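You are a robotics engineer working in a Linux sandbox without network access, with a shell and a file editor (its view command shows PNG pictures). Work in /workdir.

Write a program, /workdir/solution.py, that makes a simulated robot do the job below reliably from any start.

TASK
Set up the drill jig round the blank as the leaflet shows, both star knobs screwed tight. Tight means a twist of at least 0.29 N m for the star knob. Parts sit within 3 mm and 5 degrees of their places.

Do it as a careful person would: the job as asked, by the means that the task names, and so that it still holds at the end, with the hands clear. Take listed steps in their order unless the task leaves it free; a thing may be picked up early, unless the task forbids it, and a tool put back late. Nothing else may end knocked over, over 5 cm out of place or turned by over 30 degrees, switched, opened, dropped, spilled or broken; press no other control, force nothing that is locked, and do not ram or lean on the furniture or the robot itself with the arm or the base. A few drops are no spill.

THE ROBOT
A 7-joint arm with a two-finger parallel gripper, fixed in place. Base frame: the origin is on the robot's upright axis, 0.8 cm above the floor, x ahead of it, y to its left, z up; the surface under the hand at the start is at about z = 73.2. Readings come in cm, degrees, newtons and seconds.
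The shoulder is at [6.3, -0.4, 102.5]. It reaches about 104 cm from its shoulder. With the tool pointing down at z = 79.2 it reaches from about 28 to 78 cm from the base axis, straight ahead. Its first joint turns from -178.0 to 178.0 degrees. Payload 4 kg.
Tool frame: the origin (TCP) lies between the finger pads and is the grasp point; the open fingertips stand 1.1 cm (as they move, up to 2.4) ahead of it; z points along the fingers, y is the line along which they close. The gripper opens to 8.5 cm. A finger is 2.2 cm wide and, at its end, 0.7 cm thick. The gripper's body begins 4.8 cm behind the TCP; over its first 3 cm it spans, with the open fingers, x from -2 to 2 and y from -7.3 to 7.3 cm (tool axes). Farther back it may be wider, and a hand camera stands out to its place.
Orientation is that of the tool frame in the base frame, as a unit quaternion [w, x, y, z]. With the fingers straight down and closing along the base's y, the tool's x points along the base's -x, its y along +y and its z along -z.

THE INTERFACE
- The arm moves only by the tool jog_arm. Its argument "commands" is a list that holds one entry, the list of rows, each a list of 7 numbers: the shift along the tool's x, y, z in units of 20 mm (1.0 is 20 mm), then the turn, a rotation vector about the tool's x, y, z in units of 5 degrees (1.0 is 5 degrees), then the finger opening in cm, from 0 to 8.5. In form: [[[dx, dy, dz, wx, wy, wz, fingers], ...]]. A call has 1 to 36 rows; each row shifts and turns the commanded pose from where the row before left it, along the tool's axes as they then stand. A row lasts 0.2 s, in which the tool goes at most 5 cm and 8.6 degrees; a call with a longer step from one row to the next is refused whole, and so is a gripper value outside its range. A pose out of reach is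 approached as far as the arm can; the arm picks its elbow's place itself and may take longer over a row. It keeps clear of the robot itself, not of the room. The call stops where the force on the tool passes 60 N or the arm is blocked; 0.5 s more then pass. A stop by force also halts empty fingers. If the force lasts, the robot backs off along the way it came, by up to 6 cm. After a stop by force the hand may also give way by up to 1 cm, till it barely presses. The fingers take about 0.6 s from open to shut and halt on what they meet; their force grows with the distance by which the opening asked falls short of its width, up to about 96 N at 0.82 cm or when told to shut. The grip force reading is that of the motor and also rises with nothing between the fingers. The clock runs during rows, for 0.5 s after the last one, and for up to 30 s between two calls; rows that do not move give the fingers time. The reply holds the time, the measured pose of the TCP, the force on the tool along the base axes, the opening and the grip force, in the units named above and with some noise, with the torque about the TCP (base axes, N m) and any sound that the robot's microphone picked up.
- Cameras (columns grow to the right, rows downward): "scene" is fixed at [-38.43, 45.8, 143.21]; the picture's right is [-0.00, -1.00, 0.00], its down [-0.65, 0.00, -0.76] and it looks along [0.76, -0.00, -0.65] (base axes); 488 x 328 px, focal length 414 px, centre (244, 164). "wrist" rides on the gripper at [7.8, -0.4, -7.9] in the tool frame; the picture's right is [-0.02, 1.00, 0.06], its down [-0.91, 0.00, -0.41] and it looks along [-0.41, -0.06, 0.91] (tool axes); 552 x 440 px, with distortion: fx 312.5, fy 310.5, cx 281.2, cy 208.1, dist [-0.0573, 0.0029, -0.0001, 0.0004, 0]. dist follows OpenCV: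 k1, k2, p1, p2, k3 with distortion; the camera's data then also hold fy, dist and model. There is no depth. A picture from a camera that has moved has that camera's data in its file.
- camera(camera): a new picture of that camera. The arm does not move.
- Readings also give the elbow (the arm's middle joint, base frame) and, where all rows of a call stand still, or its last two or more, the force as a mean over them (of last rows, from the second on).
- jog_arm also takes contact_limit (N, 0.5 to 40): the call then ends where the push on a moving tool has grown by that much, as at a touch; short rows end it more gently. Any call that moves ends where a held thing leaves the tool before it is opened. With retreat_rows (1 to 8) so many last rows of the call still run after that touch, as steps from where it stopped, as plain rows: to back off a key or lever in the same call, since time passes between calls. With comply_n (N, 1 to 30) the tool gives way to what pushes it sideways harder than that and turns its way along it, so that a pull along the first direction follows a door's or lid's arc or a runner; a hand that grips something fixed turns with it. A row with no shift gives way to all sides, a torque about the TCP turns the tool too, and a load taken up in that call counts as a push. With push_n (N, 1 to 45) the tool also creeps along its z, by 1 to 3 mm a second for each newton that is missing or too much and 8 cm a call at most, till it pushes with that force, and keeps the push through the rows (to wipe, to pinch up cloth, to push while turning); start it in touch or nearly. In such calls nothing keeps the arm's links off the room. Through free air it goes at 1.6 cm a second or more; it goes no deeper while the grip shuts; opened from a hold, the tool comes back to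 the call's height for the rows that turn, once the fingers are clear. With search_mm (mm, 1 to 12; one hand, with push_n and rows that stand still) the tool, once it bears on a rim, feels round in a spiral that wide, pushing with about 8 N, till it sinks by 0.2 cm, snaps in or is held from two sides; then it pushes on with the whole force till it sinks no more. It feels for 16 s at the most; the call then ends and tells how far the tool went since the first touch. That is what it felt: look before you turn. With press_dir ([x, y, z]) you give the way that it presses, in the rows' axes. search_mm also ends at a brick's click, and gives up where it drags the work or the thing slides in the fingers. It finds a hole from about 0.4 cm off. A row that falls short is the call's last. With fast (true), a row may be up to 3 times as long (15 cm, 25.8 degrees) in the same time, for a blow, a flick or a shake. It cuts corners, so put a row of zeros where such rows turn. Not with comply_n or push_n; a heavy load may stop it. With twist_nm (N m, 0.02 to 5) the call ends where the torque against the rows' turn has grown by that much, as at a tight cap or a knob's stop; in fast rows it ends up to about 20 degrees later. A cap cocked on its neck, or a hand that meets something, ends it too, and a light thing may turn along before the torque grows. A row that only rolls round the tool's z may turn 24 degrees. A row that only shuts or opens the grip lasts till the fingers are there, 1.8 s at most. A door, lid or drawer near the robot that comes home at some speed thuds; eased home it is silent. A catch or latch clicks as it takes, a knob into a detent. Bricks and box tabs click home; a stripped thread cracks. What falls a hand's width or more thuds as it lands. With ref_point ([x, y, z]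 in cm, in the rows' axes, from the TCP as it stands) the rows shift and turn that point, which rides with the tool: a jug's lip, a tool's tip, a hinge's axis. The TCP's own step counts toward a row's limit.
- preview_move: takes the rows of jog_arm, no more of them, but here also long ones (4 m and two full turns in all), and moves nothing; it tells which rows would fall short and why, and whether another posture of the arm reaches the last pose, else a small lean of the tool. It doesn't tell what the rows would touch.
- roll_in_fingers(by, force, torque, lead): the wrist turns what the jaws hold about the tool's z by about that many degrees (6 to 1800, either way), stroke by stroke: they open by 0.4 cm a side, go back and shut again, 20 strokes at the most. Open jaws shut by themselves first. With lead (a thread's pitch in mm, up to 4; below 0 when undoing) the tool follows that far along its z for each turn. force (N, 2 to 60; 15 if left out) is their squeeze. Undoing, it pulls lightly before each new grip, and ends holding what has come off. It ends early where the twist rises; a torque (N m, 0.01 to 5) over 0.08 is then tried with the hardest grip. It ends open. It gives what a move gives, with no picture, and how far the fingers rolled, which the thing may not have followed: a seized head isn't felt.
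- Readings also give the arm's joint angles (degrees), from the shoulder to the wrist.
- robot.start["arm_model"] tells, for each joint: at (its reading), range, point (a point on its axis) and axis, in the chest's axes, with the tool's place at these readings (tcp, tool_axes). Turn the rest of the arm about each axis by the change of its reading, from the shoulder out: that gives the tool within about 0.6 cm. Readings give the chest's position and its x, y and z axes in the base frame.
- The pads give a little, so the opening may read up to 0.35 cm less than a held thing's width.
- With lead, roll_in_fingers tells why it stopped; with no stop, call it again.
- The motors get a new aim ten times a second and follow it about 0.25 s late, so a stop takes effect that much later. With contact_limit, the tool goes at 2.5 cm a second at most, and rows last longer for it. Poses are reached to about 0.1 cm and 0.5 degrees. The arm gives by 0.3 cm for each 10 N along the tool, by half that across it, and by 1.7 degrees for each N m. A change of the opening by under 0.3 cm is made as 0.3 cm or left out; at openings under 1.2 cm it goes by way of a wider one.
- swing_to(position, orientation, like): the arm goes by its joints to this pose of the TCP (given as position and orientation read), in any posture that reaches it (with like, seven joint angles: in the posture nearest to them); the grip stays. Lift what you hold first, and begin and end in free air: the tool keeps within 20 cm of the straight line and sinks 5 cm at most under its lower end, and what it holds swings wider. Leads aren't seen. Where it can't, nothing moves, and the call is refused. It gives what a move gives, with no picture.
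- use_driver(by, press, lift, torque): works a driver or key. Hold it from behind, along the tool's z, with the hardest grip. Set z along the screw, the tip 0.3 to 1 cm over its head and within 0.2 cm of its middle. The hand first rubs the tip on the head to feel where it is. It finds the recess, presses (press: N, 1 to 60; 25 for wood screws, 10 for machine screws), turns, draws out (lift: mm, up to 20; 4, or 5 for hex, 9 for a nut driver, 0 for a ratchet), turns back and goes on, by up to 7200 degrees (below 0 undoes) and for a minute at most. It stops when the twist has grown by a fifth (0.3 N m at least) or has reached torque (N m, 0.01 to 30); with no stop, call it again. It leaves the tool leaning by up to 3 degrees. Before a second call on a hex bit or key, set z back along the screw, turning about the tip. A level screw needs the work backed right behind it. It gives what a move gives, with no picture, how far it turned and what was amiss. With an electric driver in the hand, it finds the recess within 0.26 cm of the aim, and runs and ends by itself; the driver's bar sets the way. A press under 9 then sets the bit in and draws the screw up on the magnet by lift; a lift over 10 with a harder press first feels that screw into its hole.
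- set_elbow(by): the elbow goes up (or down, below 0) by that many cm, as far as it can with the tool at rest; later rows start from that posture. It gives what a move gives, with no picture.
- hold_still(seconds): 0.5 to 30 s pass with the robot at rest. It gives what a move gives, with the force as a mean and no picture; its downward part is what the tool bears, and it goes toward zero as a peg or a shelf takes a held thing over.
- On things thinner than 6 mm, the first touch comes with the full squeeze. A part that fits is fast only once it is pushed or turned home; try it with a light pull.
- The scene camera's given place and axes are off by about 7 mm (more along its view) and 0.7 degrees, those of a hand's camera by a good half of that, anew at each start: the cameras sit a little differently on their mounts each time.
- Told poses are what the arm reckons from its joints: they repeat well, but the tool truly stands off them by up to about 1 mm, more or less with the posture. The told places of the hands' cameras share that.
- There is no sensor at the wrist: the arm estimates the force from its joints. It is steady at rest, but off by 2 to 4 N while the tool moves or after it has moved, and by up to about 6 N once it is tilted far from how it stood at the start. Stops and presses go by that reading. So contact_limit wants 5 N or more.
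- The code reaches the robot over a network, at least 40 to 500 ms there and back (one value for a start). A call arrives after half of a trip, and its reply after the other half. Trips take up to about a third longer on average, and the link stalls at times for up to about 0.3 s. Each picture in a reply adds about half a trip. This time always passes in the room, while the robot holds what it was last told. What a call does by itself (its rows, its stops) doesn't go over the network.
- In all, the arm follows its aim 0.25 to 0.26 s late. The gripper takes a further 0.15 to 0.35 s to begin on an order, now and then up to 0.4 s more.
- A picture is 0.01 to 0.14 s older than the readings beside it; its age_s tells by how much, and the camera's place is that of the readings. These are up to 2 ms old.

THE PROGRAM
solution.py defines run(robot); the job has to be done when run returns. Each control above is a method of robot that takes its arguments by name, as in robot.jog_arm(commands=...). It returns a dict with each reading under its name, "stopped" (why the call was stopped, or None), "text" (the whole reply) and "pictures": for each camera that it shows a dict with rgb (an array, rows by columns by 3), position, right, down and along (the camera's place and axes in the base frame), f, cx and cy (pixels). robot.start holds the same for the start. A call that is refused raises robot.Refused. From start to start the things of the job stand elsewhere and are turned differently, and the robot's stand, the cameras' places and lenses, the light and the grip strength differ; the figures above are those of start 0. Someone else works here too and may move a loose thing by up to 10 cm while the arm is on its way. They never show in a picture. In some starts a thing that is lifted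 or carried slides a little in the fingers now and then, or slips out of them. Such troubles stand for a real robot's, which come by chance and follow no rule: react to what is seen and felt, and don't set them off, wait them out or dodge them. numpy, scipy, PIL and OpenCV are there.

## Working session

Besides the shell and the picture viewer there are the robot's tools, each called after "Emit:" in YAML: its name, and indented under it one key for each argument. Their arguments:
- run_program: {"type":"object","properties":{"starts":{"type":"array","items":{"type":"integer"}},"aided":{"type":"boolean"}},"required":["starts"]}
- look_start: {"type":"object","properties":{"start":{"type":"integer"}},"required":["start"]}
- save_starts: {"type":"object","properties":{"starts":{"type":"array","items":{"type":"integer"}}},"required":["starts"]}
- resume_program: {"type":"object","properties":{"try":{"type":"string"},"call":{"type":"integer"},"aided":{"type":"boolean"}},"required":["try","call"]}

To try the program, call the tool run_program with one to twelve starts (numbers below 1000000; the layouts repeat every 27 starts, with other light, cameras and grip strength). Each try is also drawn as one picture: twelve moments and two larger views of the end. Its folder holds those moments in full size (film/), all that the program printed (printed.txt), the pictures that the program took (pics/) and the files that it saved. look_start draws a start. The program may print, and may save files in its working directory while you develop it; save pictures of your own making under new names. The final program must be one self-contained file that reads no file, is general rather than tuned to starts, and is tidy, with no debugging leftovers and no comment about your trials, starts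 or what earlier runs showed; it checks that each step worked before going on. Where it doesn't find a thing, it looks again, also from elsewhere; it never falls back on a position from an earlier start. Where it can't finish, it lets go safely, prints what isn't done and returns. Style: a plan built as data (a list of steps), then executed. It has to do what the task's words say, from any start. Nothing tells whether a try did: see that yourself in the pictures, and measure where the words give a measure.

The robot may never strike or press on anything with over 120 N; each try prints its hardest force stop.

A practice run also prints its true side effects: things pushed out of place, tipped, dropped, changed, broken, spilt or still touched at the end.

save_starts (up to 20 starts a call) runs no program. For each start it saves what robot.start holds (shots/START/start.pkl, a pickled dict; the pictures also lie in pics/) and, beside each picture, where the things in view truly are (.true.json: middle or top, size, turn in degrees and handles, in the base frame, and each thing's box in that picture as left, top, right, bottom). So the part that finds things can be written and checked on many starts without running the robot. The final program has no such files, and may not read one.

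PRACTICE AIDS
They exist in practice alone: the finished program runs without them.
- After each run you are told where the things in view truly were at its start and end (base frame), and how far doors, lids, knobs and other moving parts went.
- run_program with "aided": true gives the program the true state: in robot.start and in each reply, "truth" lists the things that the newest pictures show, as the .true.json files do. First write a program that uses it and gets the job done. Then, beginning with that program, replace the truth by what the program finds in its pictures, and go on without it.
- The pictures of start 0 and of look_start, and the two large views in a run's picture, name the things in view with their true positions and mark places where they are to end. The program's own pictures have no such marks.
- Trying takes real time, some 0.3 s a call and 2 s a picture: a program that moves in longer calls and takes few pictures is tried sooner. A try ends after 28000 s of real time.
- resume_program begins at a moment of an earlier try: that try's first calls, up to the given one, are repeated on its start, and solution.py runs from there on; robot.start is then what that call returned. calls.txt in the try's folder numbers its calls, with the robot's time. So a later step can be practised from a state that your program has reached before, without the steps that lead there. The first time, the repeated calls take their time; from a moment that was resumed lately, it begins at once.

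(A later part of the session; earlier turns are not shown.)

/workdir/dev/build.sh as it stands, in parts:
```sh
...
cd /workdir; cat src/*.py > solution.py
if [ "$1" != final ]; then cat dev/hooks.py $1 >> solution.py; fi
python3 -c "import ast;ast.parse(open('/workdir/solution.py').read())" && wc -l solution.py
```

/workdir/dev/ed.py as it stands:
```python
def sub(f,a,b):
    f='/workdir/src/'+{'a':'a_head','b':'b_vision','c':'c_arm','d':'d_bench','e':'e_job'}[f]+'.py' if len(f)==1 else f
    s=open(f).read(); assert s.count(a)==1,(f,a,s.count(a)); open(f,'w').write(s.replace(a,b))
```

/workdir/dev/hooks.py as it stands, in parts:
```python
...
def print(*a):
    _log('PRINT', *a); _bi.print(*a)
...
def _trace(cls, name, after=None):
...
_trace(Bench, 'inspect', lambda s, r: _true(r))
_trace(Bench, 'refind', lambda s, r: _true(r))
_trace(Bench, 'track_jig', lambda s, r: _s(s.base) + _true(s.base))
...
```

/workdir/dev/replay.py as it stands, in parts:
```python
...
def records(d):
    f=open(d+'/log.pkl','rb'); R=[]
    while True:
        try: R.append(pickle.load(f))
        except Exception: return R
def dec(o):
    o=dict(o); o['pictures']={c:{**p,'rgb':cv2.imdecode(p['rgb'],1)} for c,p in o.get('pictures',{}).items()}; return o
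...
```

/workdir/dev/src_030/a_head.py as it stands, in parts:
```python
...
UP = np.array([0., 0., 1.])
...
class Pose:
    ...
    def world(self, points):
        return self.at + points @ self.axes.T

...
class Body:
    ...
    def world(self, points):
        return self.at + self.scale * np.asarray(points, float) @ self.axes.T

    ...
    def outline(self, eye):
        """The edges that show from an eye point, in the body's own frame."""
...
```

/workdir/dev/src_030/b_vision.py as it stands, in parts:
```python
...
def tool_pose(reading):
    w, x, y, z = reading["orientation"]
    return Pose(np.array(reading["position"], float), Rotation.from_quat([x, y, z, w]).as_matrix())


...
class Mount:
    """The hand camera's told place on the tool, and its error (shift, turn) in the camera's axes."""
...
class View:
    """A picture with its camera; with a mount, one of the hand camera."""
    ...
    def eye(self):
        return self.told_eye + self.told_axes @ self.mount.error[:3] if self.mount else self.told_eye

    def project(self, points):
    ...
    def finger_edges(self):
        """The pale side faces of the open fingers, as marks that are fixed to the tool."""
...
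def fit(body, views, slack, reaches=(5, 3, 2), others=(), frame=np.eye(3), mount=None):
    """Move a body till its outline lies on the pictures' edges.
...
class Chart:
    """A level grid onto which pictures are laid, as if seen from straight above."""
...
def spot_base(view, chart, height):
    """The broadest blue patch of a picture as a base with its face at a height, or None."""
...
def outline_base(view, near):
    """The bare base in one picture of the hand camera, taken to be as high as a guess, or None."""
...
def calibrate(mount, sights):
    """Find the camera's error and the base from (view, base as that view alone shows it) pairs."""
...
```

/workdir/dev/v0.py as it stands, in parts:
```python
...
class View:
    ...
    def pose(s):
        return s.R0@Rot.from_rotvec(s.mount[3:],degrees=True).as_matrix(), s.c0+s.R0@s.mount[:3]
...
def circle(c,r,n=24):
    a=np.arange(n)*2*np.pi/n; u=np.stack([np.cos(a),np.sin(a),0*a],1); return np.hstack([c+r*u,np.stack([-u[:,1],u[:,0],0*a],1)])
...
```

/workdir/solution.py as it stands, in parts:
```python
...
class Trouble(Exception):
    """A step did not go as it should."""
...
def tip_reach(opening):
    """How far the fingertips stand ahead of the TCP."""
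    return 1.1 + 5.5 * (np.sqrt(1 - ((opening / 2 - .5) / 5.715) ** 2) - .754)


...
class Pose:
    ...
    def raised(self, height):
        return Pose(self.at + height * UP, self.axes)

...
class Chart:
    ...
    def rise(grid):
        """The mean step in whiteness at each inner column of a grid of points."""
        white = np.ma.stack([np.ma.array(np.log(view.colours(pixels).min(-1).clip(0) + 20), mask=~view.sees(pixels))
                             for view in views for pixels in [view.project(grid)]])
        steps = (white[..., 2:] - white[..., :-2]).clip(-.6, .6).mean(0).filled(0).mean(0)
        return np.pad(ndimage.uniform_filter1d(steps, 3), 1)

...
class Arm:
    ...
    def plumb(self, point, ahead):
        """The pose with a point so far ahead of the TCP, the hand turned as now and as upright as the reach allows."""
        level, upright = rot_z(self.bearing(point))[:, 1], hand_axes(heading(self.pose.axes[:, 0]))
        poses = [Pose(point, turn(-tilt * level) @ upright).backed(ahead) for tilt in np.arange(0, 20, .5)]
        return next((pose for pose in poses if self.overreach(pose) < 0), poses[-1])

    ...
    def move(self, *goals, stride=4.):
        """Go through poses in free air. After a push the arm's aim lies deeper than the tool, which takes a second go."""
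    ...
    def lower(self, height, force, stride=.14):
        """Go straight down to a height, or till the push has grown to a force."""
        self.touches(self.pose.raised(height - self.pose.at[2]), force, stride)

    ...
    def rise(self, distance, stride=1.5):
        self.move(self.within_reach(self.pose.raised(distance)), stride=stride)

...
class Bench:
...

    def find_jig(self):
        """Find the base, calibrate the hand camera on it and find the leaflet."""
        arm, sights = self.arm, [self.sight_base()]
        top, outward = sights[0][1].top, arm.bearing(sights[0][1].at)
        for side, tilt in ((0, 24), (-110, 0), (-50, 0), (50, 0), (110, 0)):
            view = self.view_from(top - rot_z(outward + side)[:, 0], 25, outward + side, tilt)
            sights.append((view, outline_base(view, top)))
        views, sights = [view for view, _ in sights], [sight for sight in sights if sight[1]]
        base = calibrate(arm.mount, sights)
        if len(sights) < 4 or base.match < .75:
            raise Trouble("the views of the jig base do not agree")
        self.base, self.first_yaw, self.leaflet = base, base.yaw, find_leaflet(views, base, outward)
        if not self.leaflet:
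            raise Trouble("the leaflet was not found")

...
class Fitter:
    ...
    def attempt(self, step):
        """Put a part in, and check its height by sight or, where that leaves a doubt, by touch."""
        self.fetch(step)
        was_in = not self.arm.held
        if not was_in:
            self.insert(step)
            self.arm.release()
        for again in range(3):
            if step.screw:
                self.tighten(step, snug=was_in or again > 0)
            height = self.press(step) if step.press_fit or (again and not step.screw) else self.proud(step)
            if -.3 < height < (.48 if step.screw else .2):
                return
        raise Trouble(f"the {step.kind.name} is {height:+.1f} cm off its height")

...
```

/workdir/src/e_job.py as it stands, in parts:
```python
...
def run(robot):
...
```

```bash
cd /workdir; cat src/c_arm.py
```

```text
# ---------------------------------------------------------------- the arm

# In the tool's frame: the wrist's radius behind a z, and balls round the cameras and a plug.
WRIST = ((3.9, -7.5), (4.8, -13))
BUMPS = (((8.3, 0, -9), 3), ((6, 3, -13.5), 2.4), ((6, -3, -13.5), 2.4), ((-3.6, 0, -9.3), 2.8))


def hand_axes(azimuth, tilt=0., lean=0.):
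    """Fingers down, the camera toward the azimuth; tilt swings the fingers that way, lean across it."""
    return Rotation.from_euler("ZYX", [azimuth, -tilt, lean + 180], degrees=True).as_matrix()


def hand_angles(axes):
    azimuth, pitch, roll = Rotation.from_matrix(axes).as_euler("ZYX", degrees=True)
    return np.array([azimuth, -pitch, wrap(roll - 180)])


def hand_boxes(opening):
    """The gripper as boxes in the tool's frame: half their size in x and y, and their front in z."""
    pad, tip = opening / 2, tip_reach(opening)
    return ((1.1, pad + .75, tip), (1.1, pad + 1.4, tip - .8), (1.1, pad + 2.2, tip - 2.2),
            (2, pad + 3.2, tip - 3.6), (2, pad / 2 + 5.2, -3.6), (2, pad / 4.5 + 6.4, -5))


@cache
def hand_skin(opening):
    """Points on the hand, in the tool's frame."""
    points = [[i * x, j * y, z] for x, y, z in hand_boxes(opening) for i in (-1, 0, 1) for j in (-1, 1)]
    points += product((-2, 2), np.arange(-4.5, 5, 1.8), (-4.8, -7))
    rings = [ring((z - back) * UP, radius) for radius, z in WRIST for back in (0, 2.5, 5)]
    rings += [ring(centre + size * np.sin(a) * UP, size * np.cos(a)) for centre, size in BUMPS for a in (.2, .8, 1.3)]
    return np.vstack([points, np.vstack(rings)[::7, :3]])


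def hand_gaps(pose, points, opening, width=None):
    """How far points are from the hand, with its fingers anywhere between an opening and a width."""
    p = pose.local(points)
    x, y, z = np.abs(p[:, 0]), np.abs(p[:, 1]), p[:, 2]
    between = np.minimum((width or opening) / 2 - y, z + 5)
    gaps = [np.max([x - half, y - far, z - front, -8.8 - z, between], 0) for half, far, front in hand_boxes(opening)]
    gaps += [np.maximum(np.hypot(x, y) - radius, z - front) for radius, front in WRIST]
    return np.min(gaps + [norm(p - centre) - size for centre, size in BUMPS], 0)


class Arm:
    """Moves the tool and keeps what it holds, in the tool's frame."""

    def __init__(self, robot):
        self.robot, self.held, self.fingers = robot, None, WIDE
        self.note(robot.start)
        self.mount = Mount(robot.start, robot.start["pictures"]["wrist"])
        model = robot.start["arm_model"]
        joints = np.array(model["point"])
        self.shoulder = np.array([*joints[0, :2], joints[1, 2]]) + robot.start["chest position"]
        self.upper, self.fore, self.hand = norm(np.diff([*joints[1::2], model["tcp"]], axis=0))

    def note(self, reading):
        self.pose, self.opening, self.joints = tool_pose(reading), reading["opening"], reading["joint angles"]
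        if self.held and (self.opening < self.held.width - .7 or "left the tool" in reading["text"]):
            name, self.held = self.held.kind.name, None
            raise Trouble(f"the {name} left the fingers")
        return reading

    def bearing(self, point):
        return heading(point - self.shoulder)

    def overreach(self, pose):
        return norm(pose.backed(self.hand).at - self.shoulder) - (self.upper + self.fore - .8)

    def twist(self, pose):
        """How far the camera is turned from pointing away from the robot."""
        return wrap(heading(pose.axes[:, 0]) - self.bearing(pose.at))

    def cramp(self, pose):
        """By how many degrees a joint would go too far, or the wrist be too straight, with the elbow up."""
        wrist = pose.backed(self.hand).at - self.shoulder
        upper, fore, span = self.upper, self.fore, norm(wrist)
        shoulder = arccos(wrist[2] / span) - arccos((upper ** 2 + span ** 2 - fore ** 2) / (2 * upper * span))
        elbow = arccos((span ** 2 - upper ** 2 - fore ** 2) / (2 * upper * fore))
        under, _, forearm = (rot_z(heading(wrist)) @ turn([0, shoulder + elbow, 0])).T @ pose.axes
        return max(6 - shoulder, elbow - 139, arccos(forearm[2]) - 111, arccos(under[2]) - 84, abs(heading(forearm)) - 150)

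    def reaches(self, pose, rise=0.):
        near = max(self.overreach(pose), self.overreach(pose.raised(rise))) <= 0
        return near and abs(self.twist(pose)) < 125 and self.cramp(pose) < -5

    def within_reach(self, pose):
        """The pose, tilted less and drawn toward the robot as far as need be."""
        while self.cramp(pose) > 0 and pose.axes[2, 2] > -.99:
            pose = Pose(pose.at, turn(2 * np.cross(UP, pose.axes[:, 2])) @ pose.axes)
        while self.overreach(pose) > 0:
            pose = Pose(pose.at - .2 * rot_z(self.bearing(pose.at))[:, 0], pose.axes)
        return pose

    def plumb(self, point, ahead):
        """The pose with a point so far ahead of the TCP, the hand turned as now and as upright as the reach allows."""
        level, upright = rot_z(self.bearing(point))[:, 1], hand_axes(heading(self.pose.axes[:, 0]))
        poses = [Pose(point, turn(-tilt * level) @ upright).backed(ahead) for tilt in np.arange(0, 20, .5)]
        return next((pose for pose in poses if self.overreach(pose) < 0), poses[-1])

    def path(self, goals, stride):
        """Poses a row apart that lead through the goals, turning the way that the last joint allows."""
        def numbers(pose):
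            azimuth = self.bearing(pose.at) + middle + wrap(self.twist(pose) - middle)
            return np.array([*pose.at, azimuth, *hand_angles(pose.axes)[1:]])

        middle, poses = np.clip(wrap(self.twist(self.pose) - self.joints[6]), -40, 40), [self.pose]
        for goal in goals:
            a, b = numbers(poses[-1]), numbers(goal)
            count = int(max(norm((b - a)[:3]) / stride, np.abs(b - a)[3:].sum() / 8.2)) + 1
            poses += [Pose(x[:3], hand_axes(*x[3:])) for x in np.linspace(a, b, count + 1)[1:]]
        return poses

    def jog(self, rows, **options):
        rows = [[*map(float, row), float(self.fingers)] for row in rows]
        return self.note(self.robot.jog_arm(commands=[rows], **options))

    def follow(self, goals, stride, **options):
        """Go through poses; tell why the tool was stopped, if it was."""
        poses = self.path(goals, stride)
        rows = [[*a.local(b.at) / 2, *Rotation.from_matrix(a.axes.T @ b.axes).as_rotvec(degrees=True) / 5]
                for a, b in zip(poses, poses[1:])]
        stops = (self.jog(rows[first:first + 36], **options)["stopped"] for first in range(0, len(rows), 36))
        return next(filter(None, stops), None)

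    def move(self, *goals, stride=4.):
        """Go through poses in free air. After a push the arm's aim lies deeper than the tool, which takes a second go."""
        for rest in (goals, goals[-1:]):
            stopped = self.follow(rest, stride)
            if stopped:
                raise Trouble(f"the arm {stopped}")
            if not .4 < norm(self.pose.at - goals[-1].at) < 4.5:
                break
        if norm(self.pose.at - goals[-1].at) > .7:
            raise Trouble("the arm fell short of its goal")

    def touches(self, goal, force, stride=.14):
        """Go to a pose; tell whether a push of that force ended the move."""
        stride = max(stride, norm(goal.at - self.pose.at) / 35)
        return bool(self.follow([goal], stride, contact_limit=force))

    def lower(self, height, force, stride=.14):
        """Go straight down to a height, or till the push has grown to a force."""
        self.touches(self.pose.raised(height - self.pose.at[2]), force, stride)

    def nudge(self, shift):
        return self.jog(np.tile([*shift @ self.pose.axes / 4, 0, 0, 0], (2, 1)))

    def bear_down(self, height, force):
        """Press down to a height or up to a force, steering against the arm's sideways give; then ease off."""
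        start = aim = self.pose.at
        for _ in range(28):
            shift = (start - self.pose.at) * [1, 1, 0] - rot_z(self.bearing(start)) @ [.04, 0, .22]
            reading, aim = self.nudge(shift), aim + shift
            if reading["stopped"]:
                return
            if self.pose.at[2] < height or reading["wrist_force"][2] > force:
                break
        self.nudge(self.pose.at - aim)

    def rise(self, distance, stride=1.5):
        self.move(self.within_reach(self.pose.raised(distance)), stride=stride)

    def push(self, force, rows, **options):
        """Press straight down during rows."""
        return self.jog(rows, push_n=force, press_dir=(-UP @ self.pose.axes).tolist(), **options)

    def right_elbow(self):
        """Bring the elbow back up if it has wandered sideways."""
        if abs(self.joints[2]) > 30:
            with suppress(self.robot.Refused):
                self.note(self.robot.set_elbow(by=30))

    def unfold(self):
        """If the shoulder or the wrist is folded over to its other side, draw the hand in, high up, and swing it back."""
        bearing = float(self.bearing(self.pose.at))
        if abs(wrap(self.joints[0] - bearing)) > 90 or self.joints[5] < 0:
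            pose = Pose(self.shoulder + rot_z(bearing) @ [36, 0, 3], hand_axes(bearing))
            self.right_elbow()
            self.follow([pose], 4)
            orientation = np.roll(Rotation.from_matrix(pose.axes).as_quat(), 1).tolist()
            posture = [bearing, 12, 0, 90, 0, 78, 0]
            self.note(self.robot.swing_to(position=pose.at.tolist(), orientation=orientation, like=posture))

    def grip(self, opening):
        """Drive the fingers to an opening and tell their force."""
        self.fingers = min(opening, WIDE)
        return self.jog(np.zeros((1, 6)))["grasp_force"]

    def release(self):
        self.held = None
        self.grip(self.opening + 1.1)

    def look(self):
        return View(self.robot.camera(camera="wrist")["pictures"]["wrist"], self.mount, self.opening)

    def viewpoint(self, target, distance, azimuth, tilt):
        """The pose whose camera has a point in the middle of its picture."""
        axes = hand_axes(azimuth, tilt)
        return Pose(target - axes @ (distance * self.mount.axes[:, 2] + self.mount.at), axes)
```

```bash
cd /workdir; cat > dev/t72.py <<'E'
exec(open('/workdir/dev/replay.py').read())
def cal_views(run):
    R=records('/workdir/runs/%s_start%s'%tuple(run.split('/'))); st=dec(R[0][2]); m=Mount(st,st['pictures']['wrist']); V=[]; op=8.5
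    for i,(n,k,o) in enumerate(R[:40]):
        op=o.get('opening',op)
        if n=='camera' and k['camera']=='wrist' and len(V)<6: p=dec(o)['pictures']['wrist']; v=View(p,m,op); v.rgb=p['rgb']; V.append(v)
    b=spot_base(View(st['pictures']['scene']),Chart([6,0],np.eye(3),100,100,.3),75.8)
    return m,V,b
if sys.argv[0].endswith('t72.py'):
    m,V,b=cal_views(sys.argv[1]); S=[(v,outline_base(v,b.top)) for v in V]; print([s[1] and (s[1].at.round(2),round(s[1].scale,3),round(s[1].match,2)) for s in S])
    base=calibrate(m,[s for s in S if s[1]]); print(base.at,base.scale,base.match,m.error)
    ims=[]
    for v in V:
        im=cv2.resize(v.rgb[...,::-1],None,fx=2,fy=2,interpolation=cv2.INTER_CUBIC)
        for q in np.vstack([v.project(base.world(base.outline(v.eye)[:,:3])),v.project(v.finger_edges()[0])]): cv2.circle(im,tuple((q*2+.5).round().astype(int).tolist()),1,(0,255,0),-1)
        ims.append(im); print(fit(base,[v],[1e-4],(2,)).match)
    cv2.imwrite('/tmp/a.png',np.hstack([ims[1],ims[3]]))
E
python3 dev/t72.py 030/262
```

```text
[(array([40.37, 44.46, 74.11]), np.float64(0.939), np.float64(1.0)), (array([40.29, 44.6 , 74.12]), np.float64(0.934), np.float64(0.99)), (array([40.67, 44.9 , 74.11]), np.float64(0.941), np.float64(0.99)), (array([40.69, 44.84, 74.11]), np.float64(0.939), np.float64(1.0)), (array([40.76, 44.63, 74.12]), np.float64(0.936), np.float64(1.0)), (array([40.95, 44.62, 74.11]), np.float64(0.937), np.float64(0.99))]
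[40.8  44.77 73.26] 0.9555322901833364 0.8892320687278552 [-0.04 -0.14  0.19  0.55  0.33 -0.23]
0.9966117624042893
0.5909457731978378
0.7870159240809728
0.9629205978504145
0.9860795131802018
0.9057773433956464
```

View /tmp/a.png

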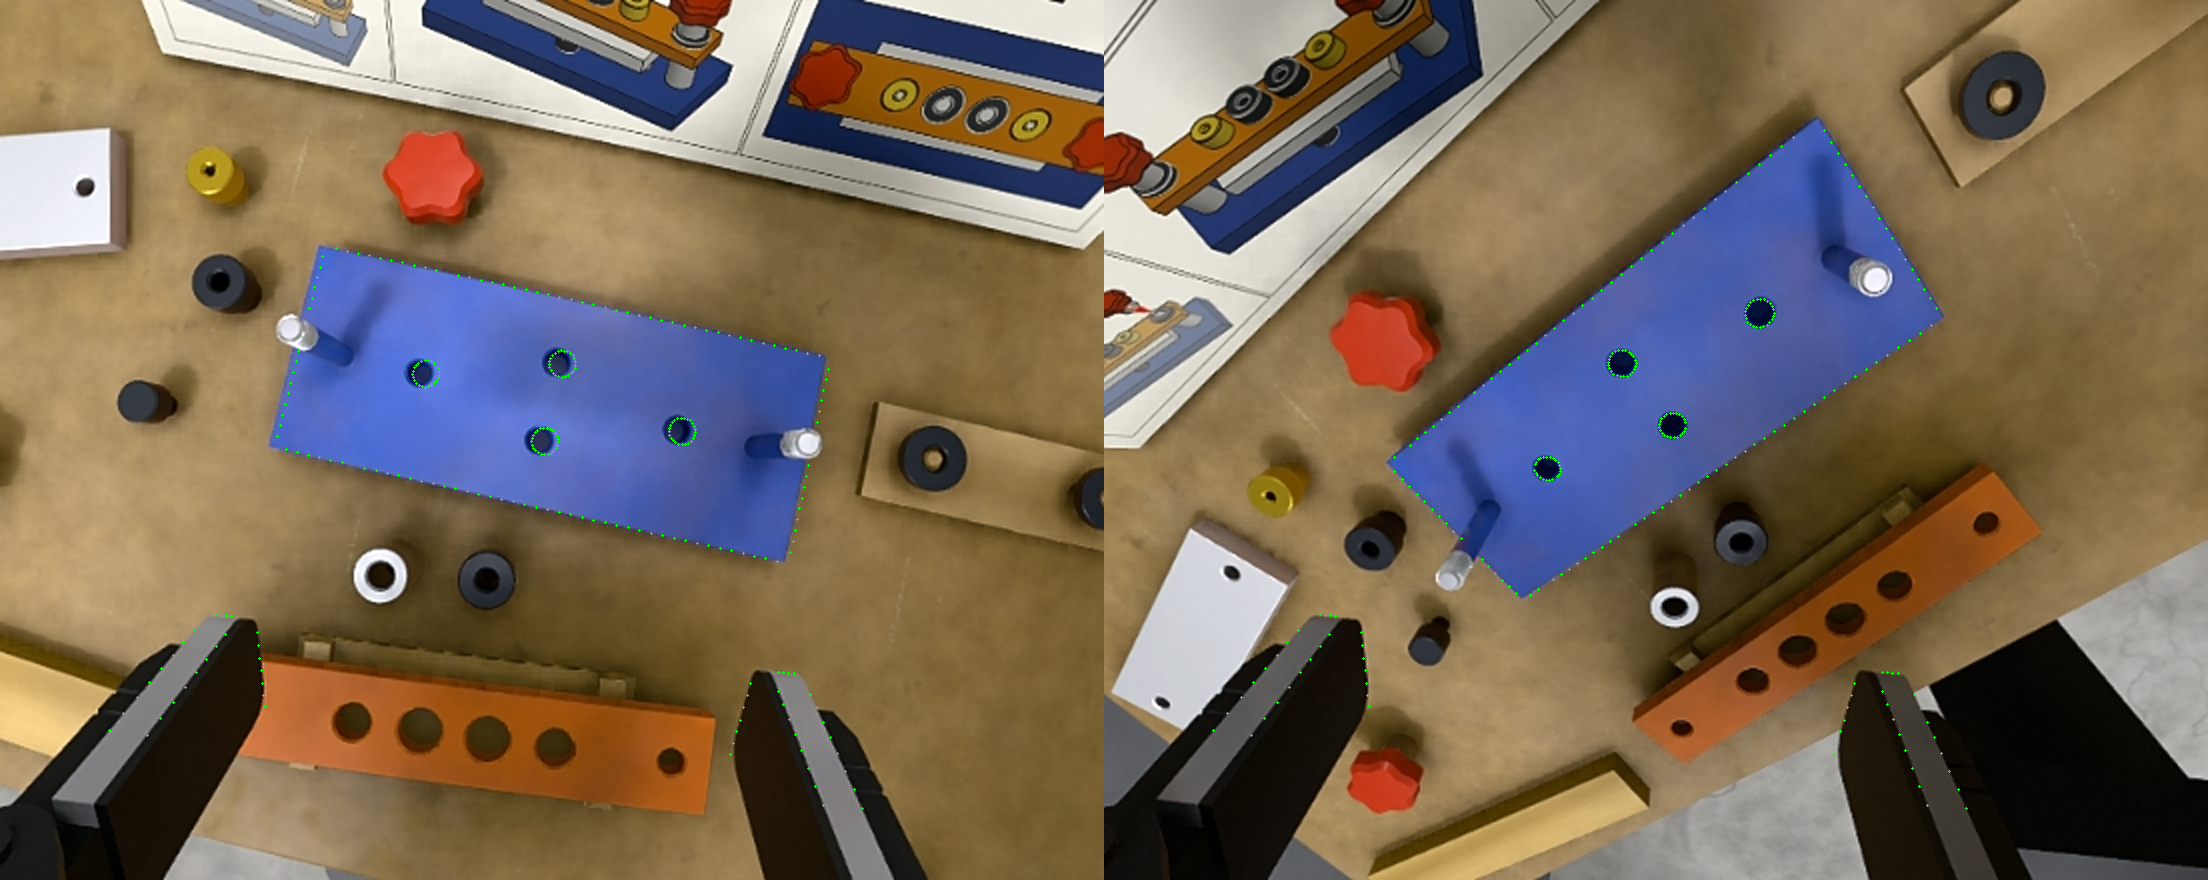

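```bash
cd /workdir; cat > dev/t73.py <<'E'
exec(open('/workdir/dev/t72.py').read())
for run,dz in (('030/262',.33),('030/264',.08),('027/238',.08),('026/226',-.06)):
    R=records('/workdir/runs/%s_start%s'%tuple(run.split('/')))
    m,V,b=cal_views(run); j=0
    for i,(n,k,o) in enumerate(R[:20]):
        if n=='camera' and k['camera']=='wrist' and j<6:
            p=tool_pose(R[i-1][2]); v=V[j]; j+=1
            if run=='030/262': print(i,o['pictures']['wrist'].get('age_s'),(v.tool.at-p.at).round(3),Rotation.from_matrix(p.axes.T@v.tool.axes).as_rotvec(degrees=True).round(2))
    S=[(v,outline_base(v,b.top)) for v in V]; base=calibrate(m,[s for s in S if s[1]]); print(run,base.at,round(base.scale,3),round(base.match,2),m.error)
    base=fit(replace(base,at=base.at+dz*UP),V,[1,1,0,0,0,2,.05],(5,4,3,2),mount=m); print('   ',base.at,round(base.scale,3),round(base.match,2),m.error,[round(fit(base,[v],[1e-4],(2,)).match,2) for v in V])
E
python3 dev/t73.py
```

```text
3 0.027 [-0.04  0.05  0.02] [ 0.09  0.11 -0.07]
6 0.02 [-0.02  0.02  0.02] [ 0.01  0.05 -0.  ]
8 0.021 [0.04 0.04 0.04] [ 0.1  -0.04 -0.19]
11 0.032 [0.02 0.03 0.  ] [0.07 0.06 0.07]
13 0.032 [-0.06  0.05 -0.  ] [ 0.05  0.01 -0.05]
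16 0.04 [-0.03 -0.03 -0.01] [ 0.07  0.15 -0.09]
030/262 [40.8  44.77 73.26] 0.956 0.89 [-0.04 -0.14  0.19  0.55  0.33 -0.23]
    [40.76 44.74 73.61] 0.946 0.84 [-0.08 -0.17  0.19  0.37  0.36 -0.48] [np.float64(1.0), np.float64(0.53), np.float64(0.99), np.float64(0.58), np.float64(0.84), np.float64(0.95)]
030/264 [51.34 40.35 74.55] 0.983 0.97 [-0.02  0.27 -0.31  0.45 -0.41  0.42]
    [51.34 40.35 74.64] 0.98 0.96 [-0.02  0.26 -0.31  0.38 -0.38  0.41] [np.float64(1.0), np.float64(0.89), np.float64(0.94), np.float64(0.99), np.float64(0.97), np.float64(0.97)]
027/238 [46.94 50.85 73.82] 0.988 0.98 [-0.36 -0.19 -0.41 -0.56  0.12 -0.25]
    [46.95 50.84 73.9 ] 0.985 0.98 [-0.37 -0.2  -0.41 -0.61  0.14 -0.29] [np.float64(1.0), np.float64(0.99), np.float64(0.96), np.float64(1.0), np.float64(0.97), np.float64(0.99)]
026/226 [52.51 35.81 73.89] 0.978 0.98 [-0.3  -0.17 -0.42 -0.    0.19 -0.06]
    [52.51 35.82 73.83] 0.98 0.98 [-0.3  -0.17 -0.42  0.04  0.19 -0.07] [np.float64(1.0), np.float64(0.99), np.float64(0.98), np.float64(0.97), np.float64(0.98), np.float64(0.97)]
```

```bash
cd /workdir; cat > /tmp/e.py <<'E'
exec(open('dev/ed.py').read())
sub('d','''            raise Trouble("the views of the jig base do not agree")
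''','''            raise Trouble("the views of the jig base do not agree")
        base = fit(self.feel_height(base), [view for view, _ in sights], [1, 1, 0, 0, 0, 2, .05], mount=arm.mount)
''')
sub('d','''    def find_jig(self):
''','''    def feel_height(self, base):
        """The base at the height where the shut fingertips touch its face."""
        arm = self.arm
        pose, arm.fingers = arm.plumb(base.top, tip_reach(0)), 0
        arm.move(pose.raised(1.5), stride=2)
        arm.lower(pose.at[2] - 1.2, 10)
        height = arm.pose.at[2] - pose.at[2]
        arm.rise(7, stride=3)
        if abs(height) > .8:
            raise Trouble("the jig base is not felt where it was seen")
        return replace(base, at=base.at + height * UP)

    def find_jig(self):
''')
sub('e','''(.48 if step.screw else .2):''','''(.48 if step.screw else .2 + .05 * again):''')
sub('dev/hooks.py',"_trace(Bench, 'refind'","_trace(Bench, 'feel_height', lambda s, r: '')\n_trace(Bench, 'refind'")
E
python3 /tmp/e.py; dev/build.sh; python3 -m py_compile solution.py && echo ok; cat dev/build.sh; cat dev/kn.sh
```

```text
1883 solution.py
ok
#!/bin/bash
# dev/build.sh [final] [extra.py]
cd /workdir; cat src/*.py > solution.py
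if [ "$1" != final ]; then cat dev/hooks.py $1 >> solution.py; fi
python3 -c "import ast;ast.parse(open('/workdir/solution.py').read())" && wc -l solution.py
#!/bin/bash
# knob summary: r roll, ! stopped, (shift,turn of the base), W steps=twist
for f in /workdir/runs/$1_start${2:-*}/log.txt; do echo -n "$(basename $(dirname $f) | cut -d t -f3): "; awk '/^attempt/{k=($2 ~ /star/)} k&&/^tighten/{printf "T "} /roll/{ if ($0 ~ /twist/) printf "r! "; else printf "r "} /push_n.: (1[2-9]|[23][0-9])\./{n++} /wrench/{s=$0; sub(/.*=> /,"",s); printf "W%d=%s", n-1, s; n=0} /proud #1[45]/{printf "h%s | ", $5} k&&/PRINT P/{printf "[%s] ", substr($0,33)} /track_jig/{s=$0; sub(/.*<jig base \[/,"",s); gsub(/[]y]/,"",s); split(s,a," "); d=sqrt((a[1]-x)^2+(a[2]-y)^2); t=a[4]-w; if(k&&(d>.4||t>3||t<-3)) printf "(%.1f,%.0f) ",d,t; x=a[1];y=a[2];w=a[4]}' $f; echo; done
```

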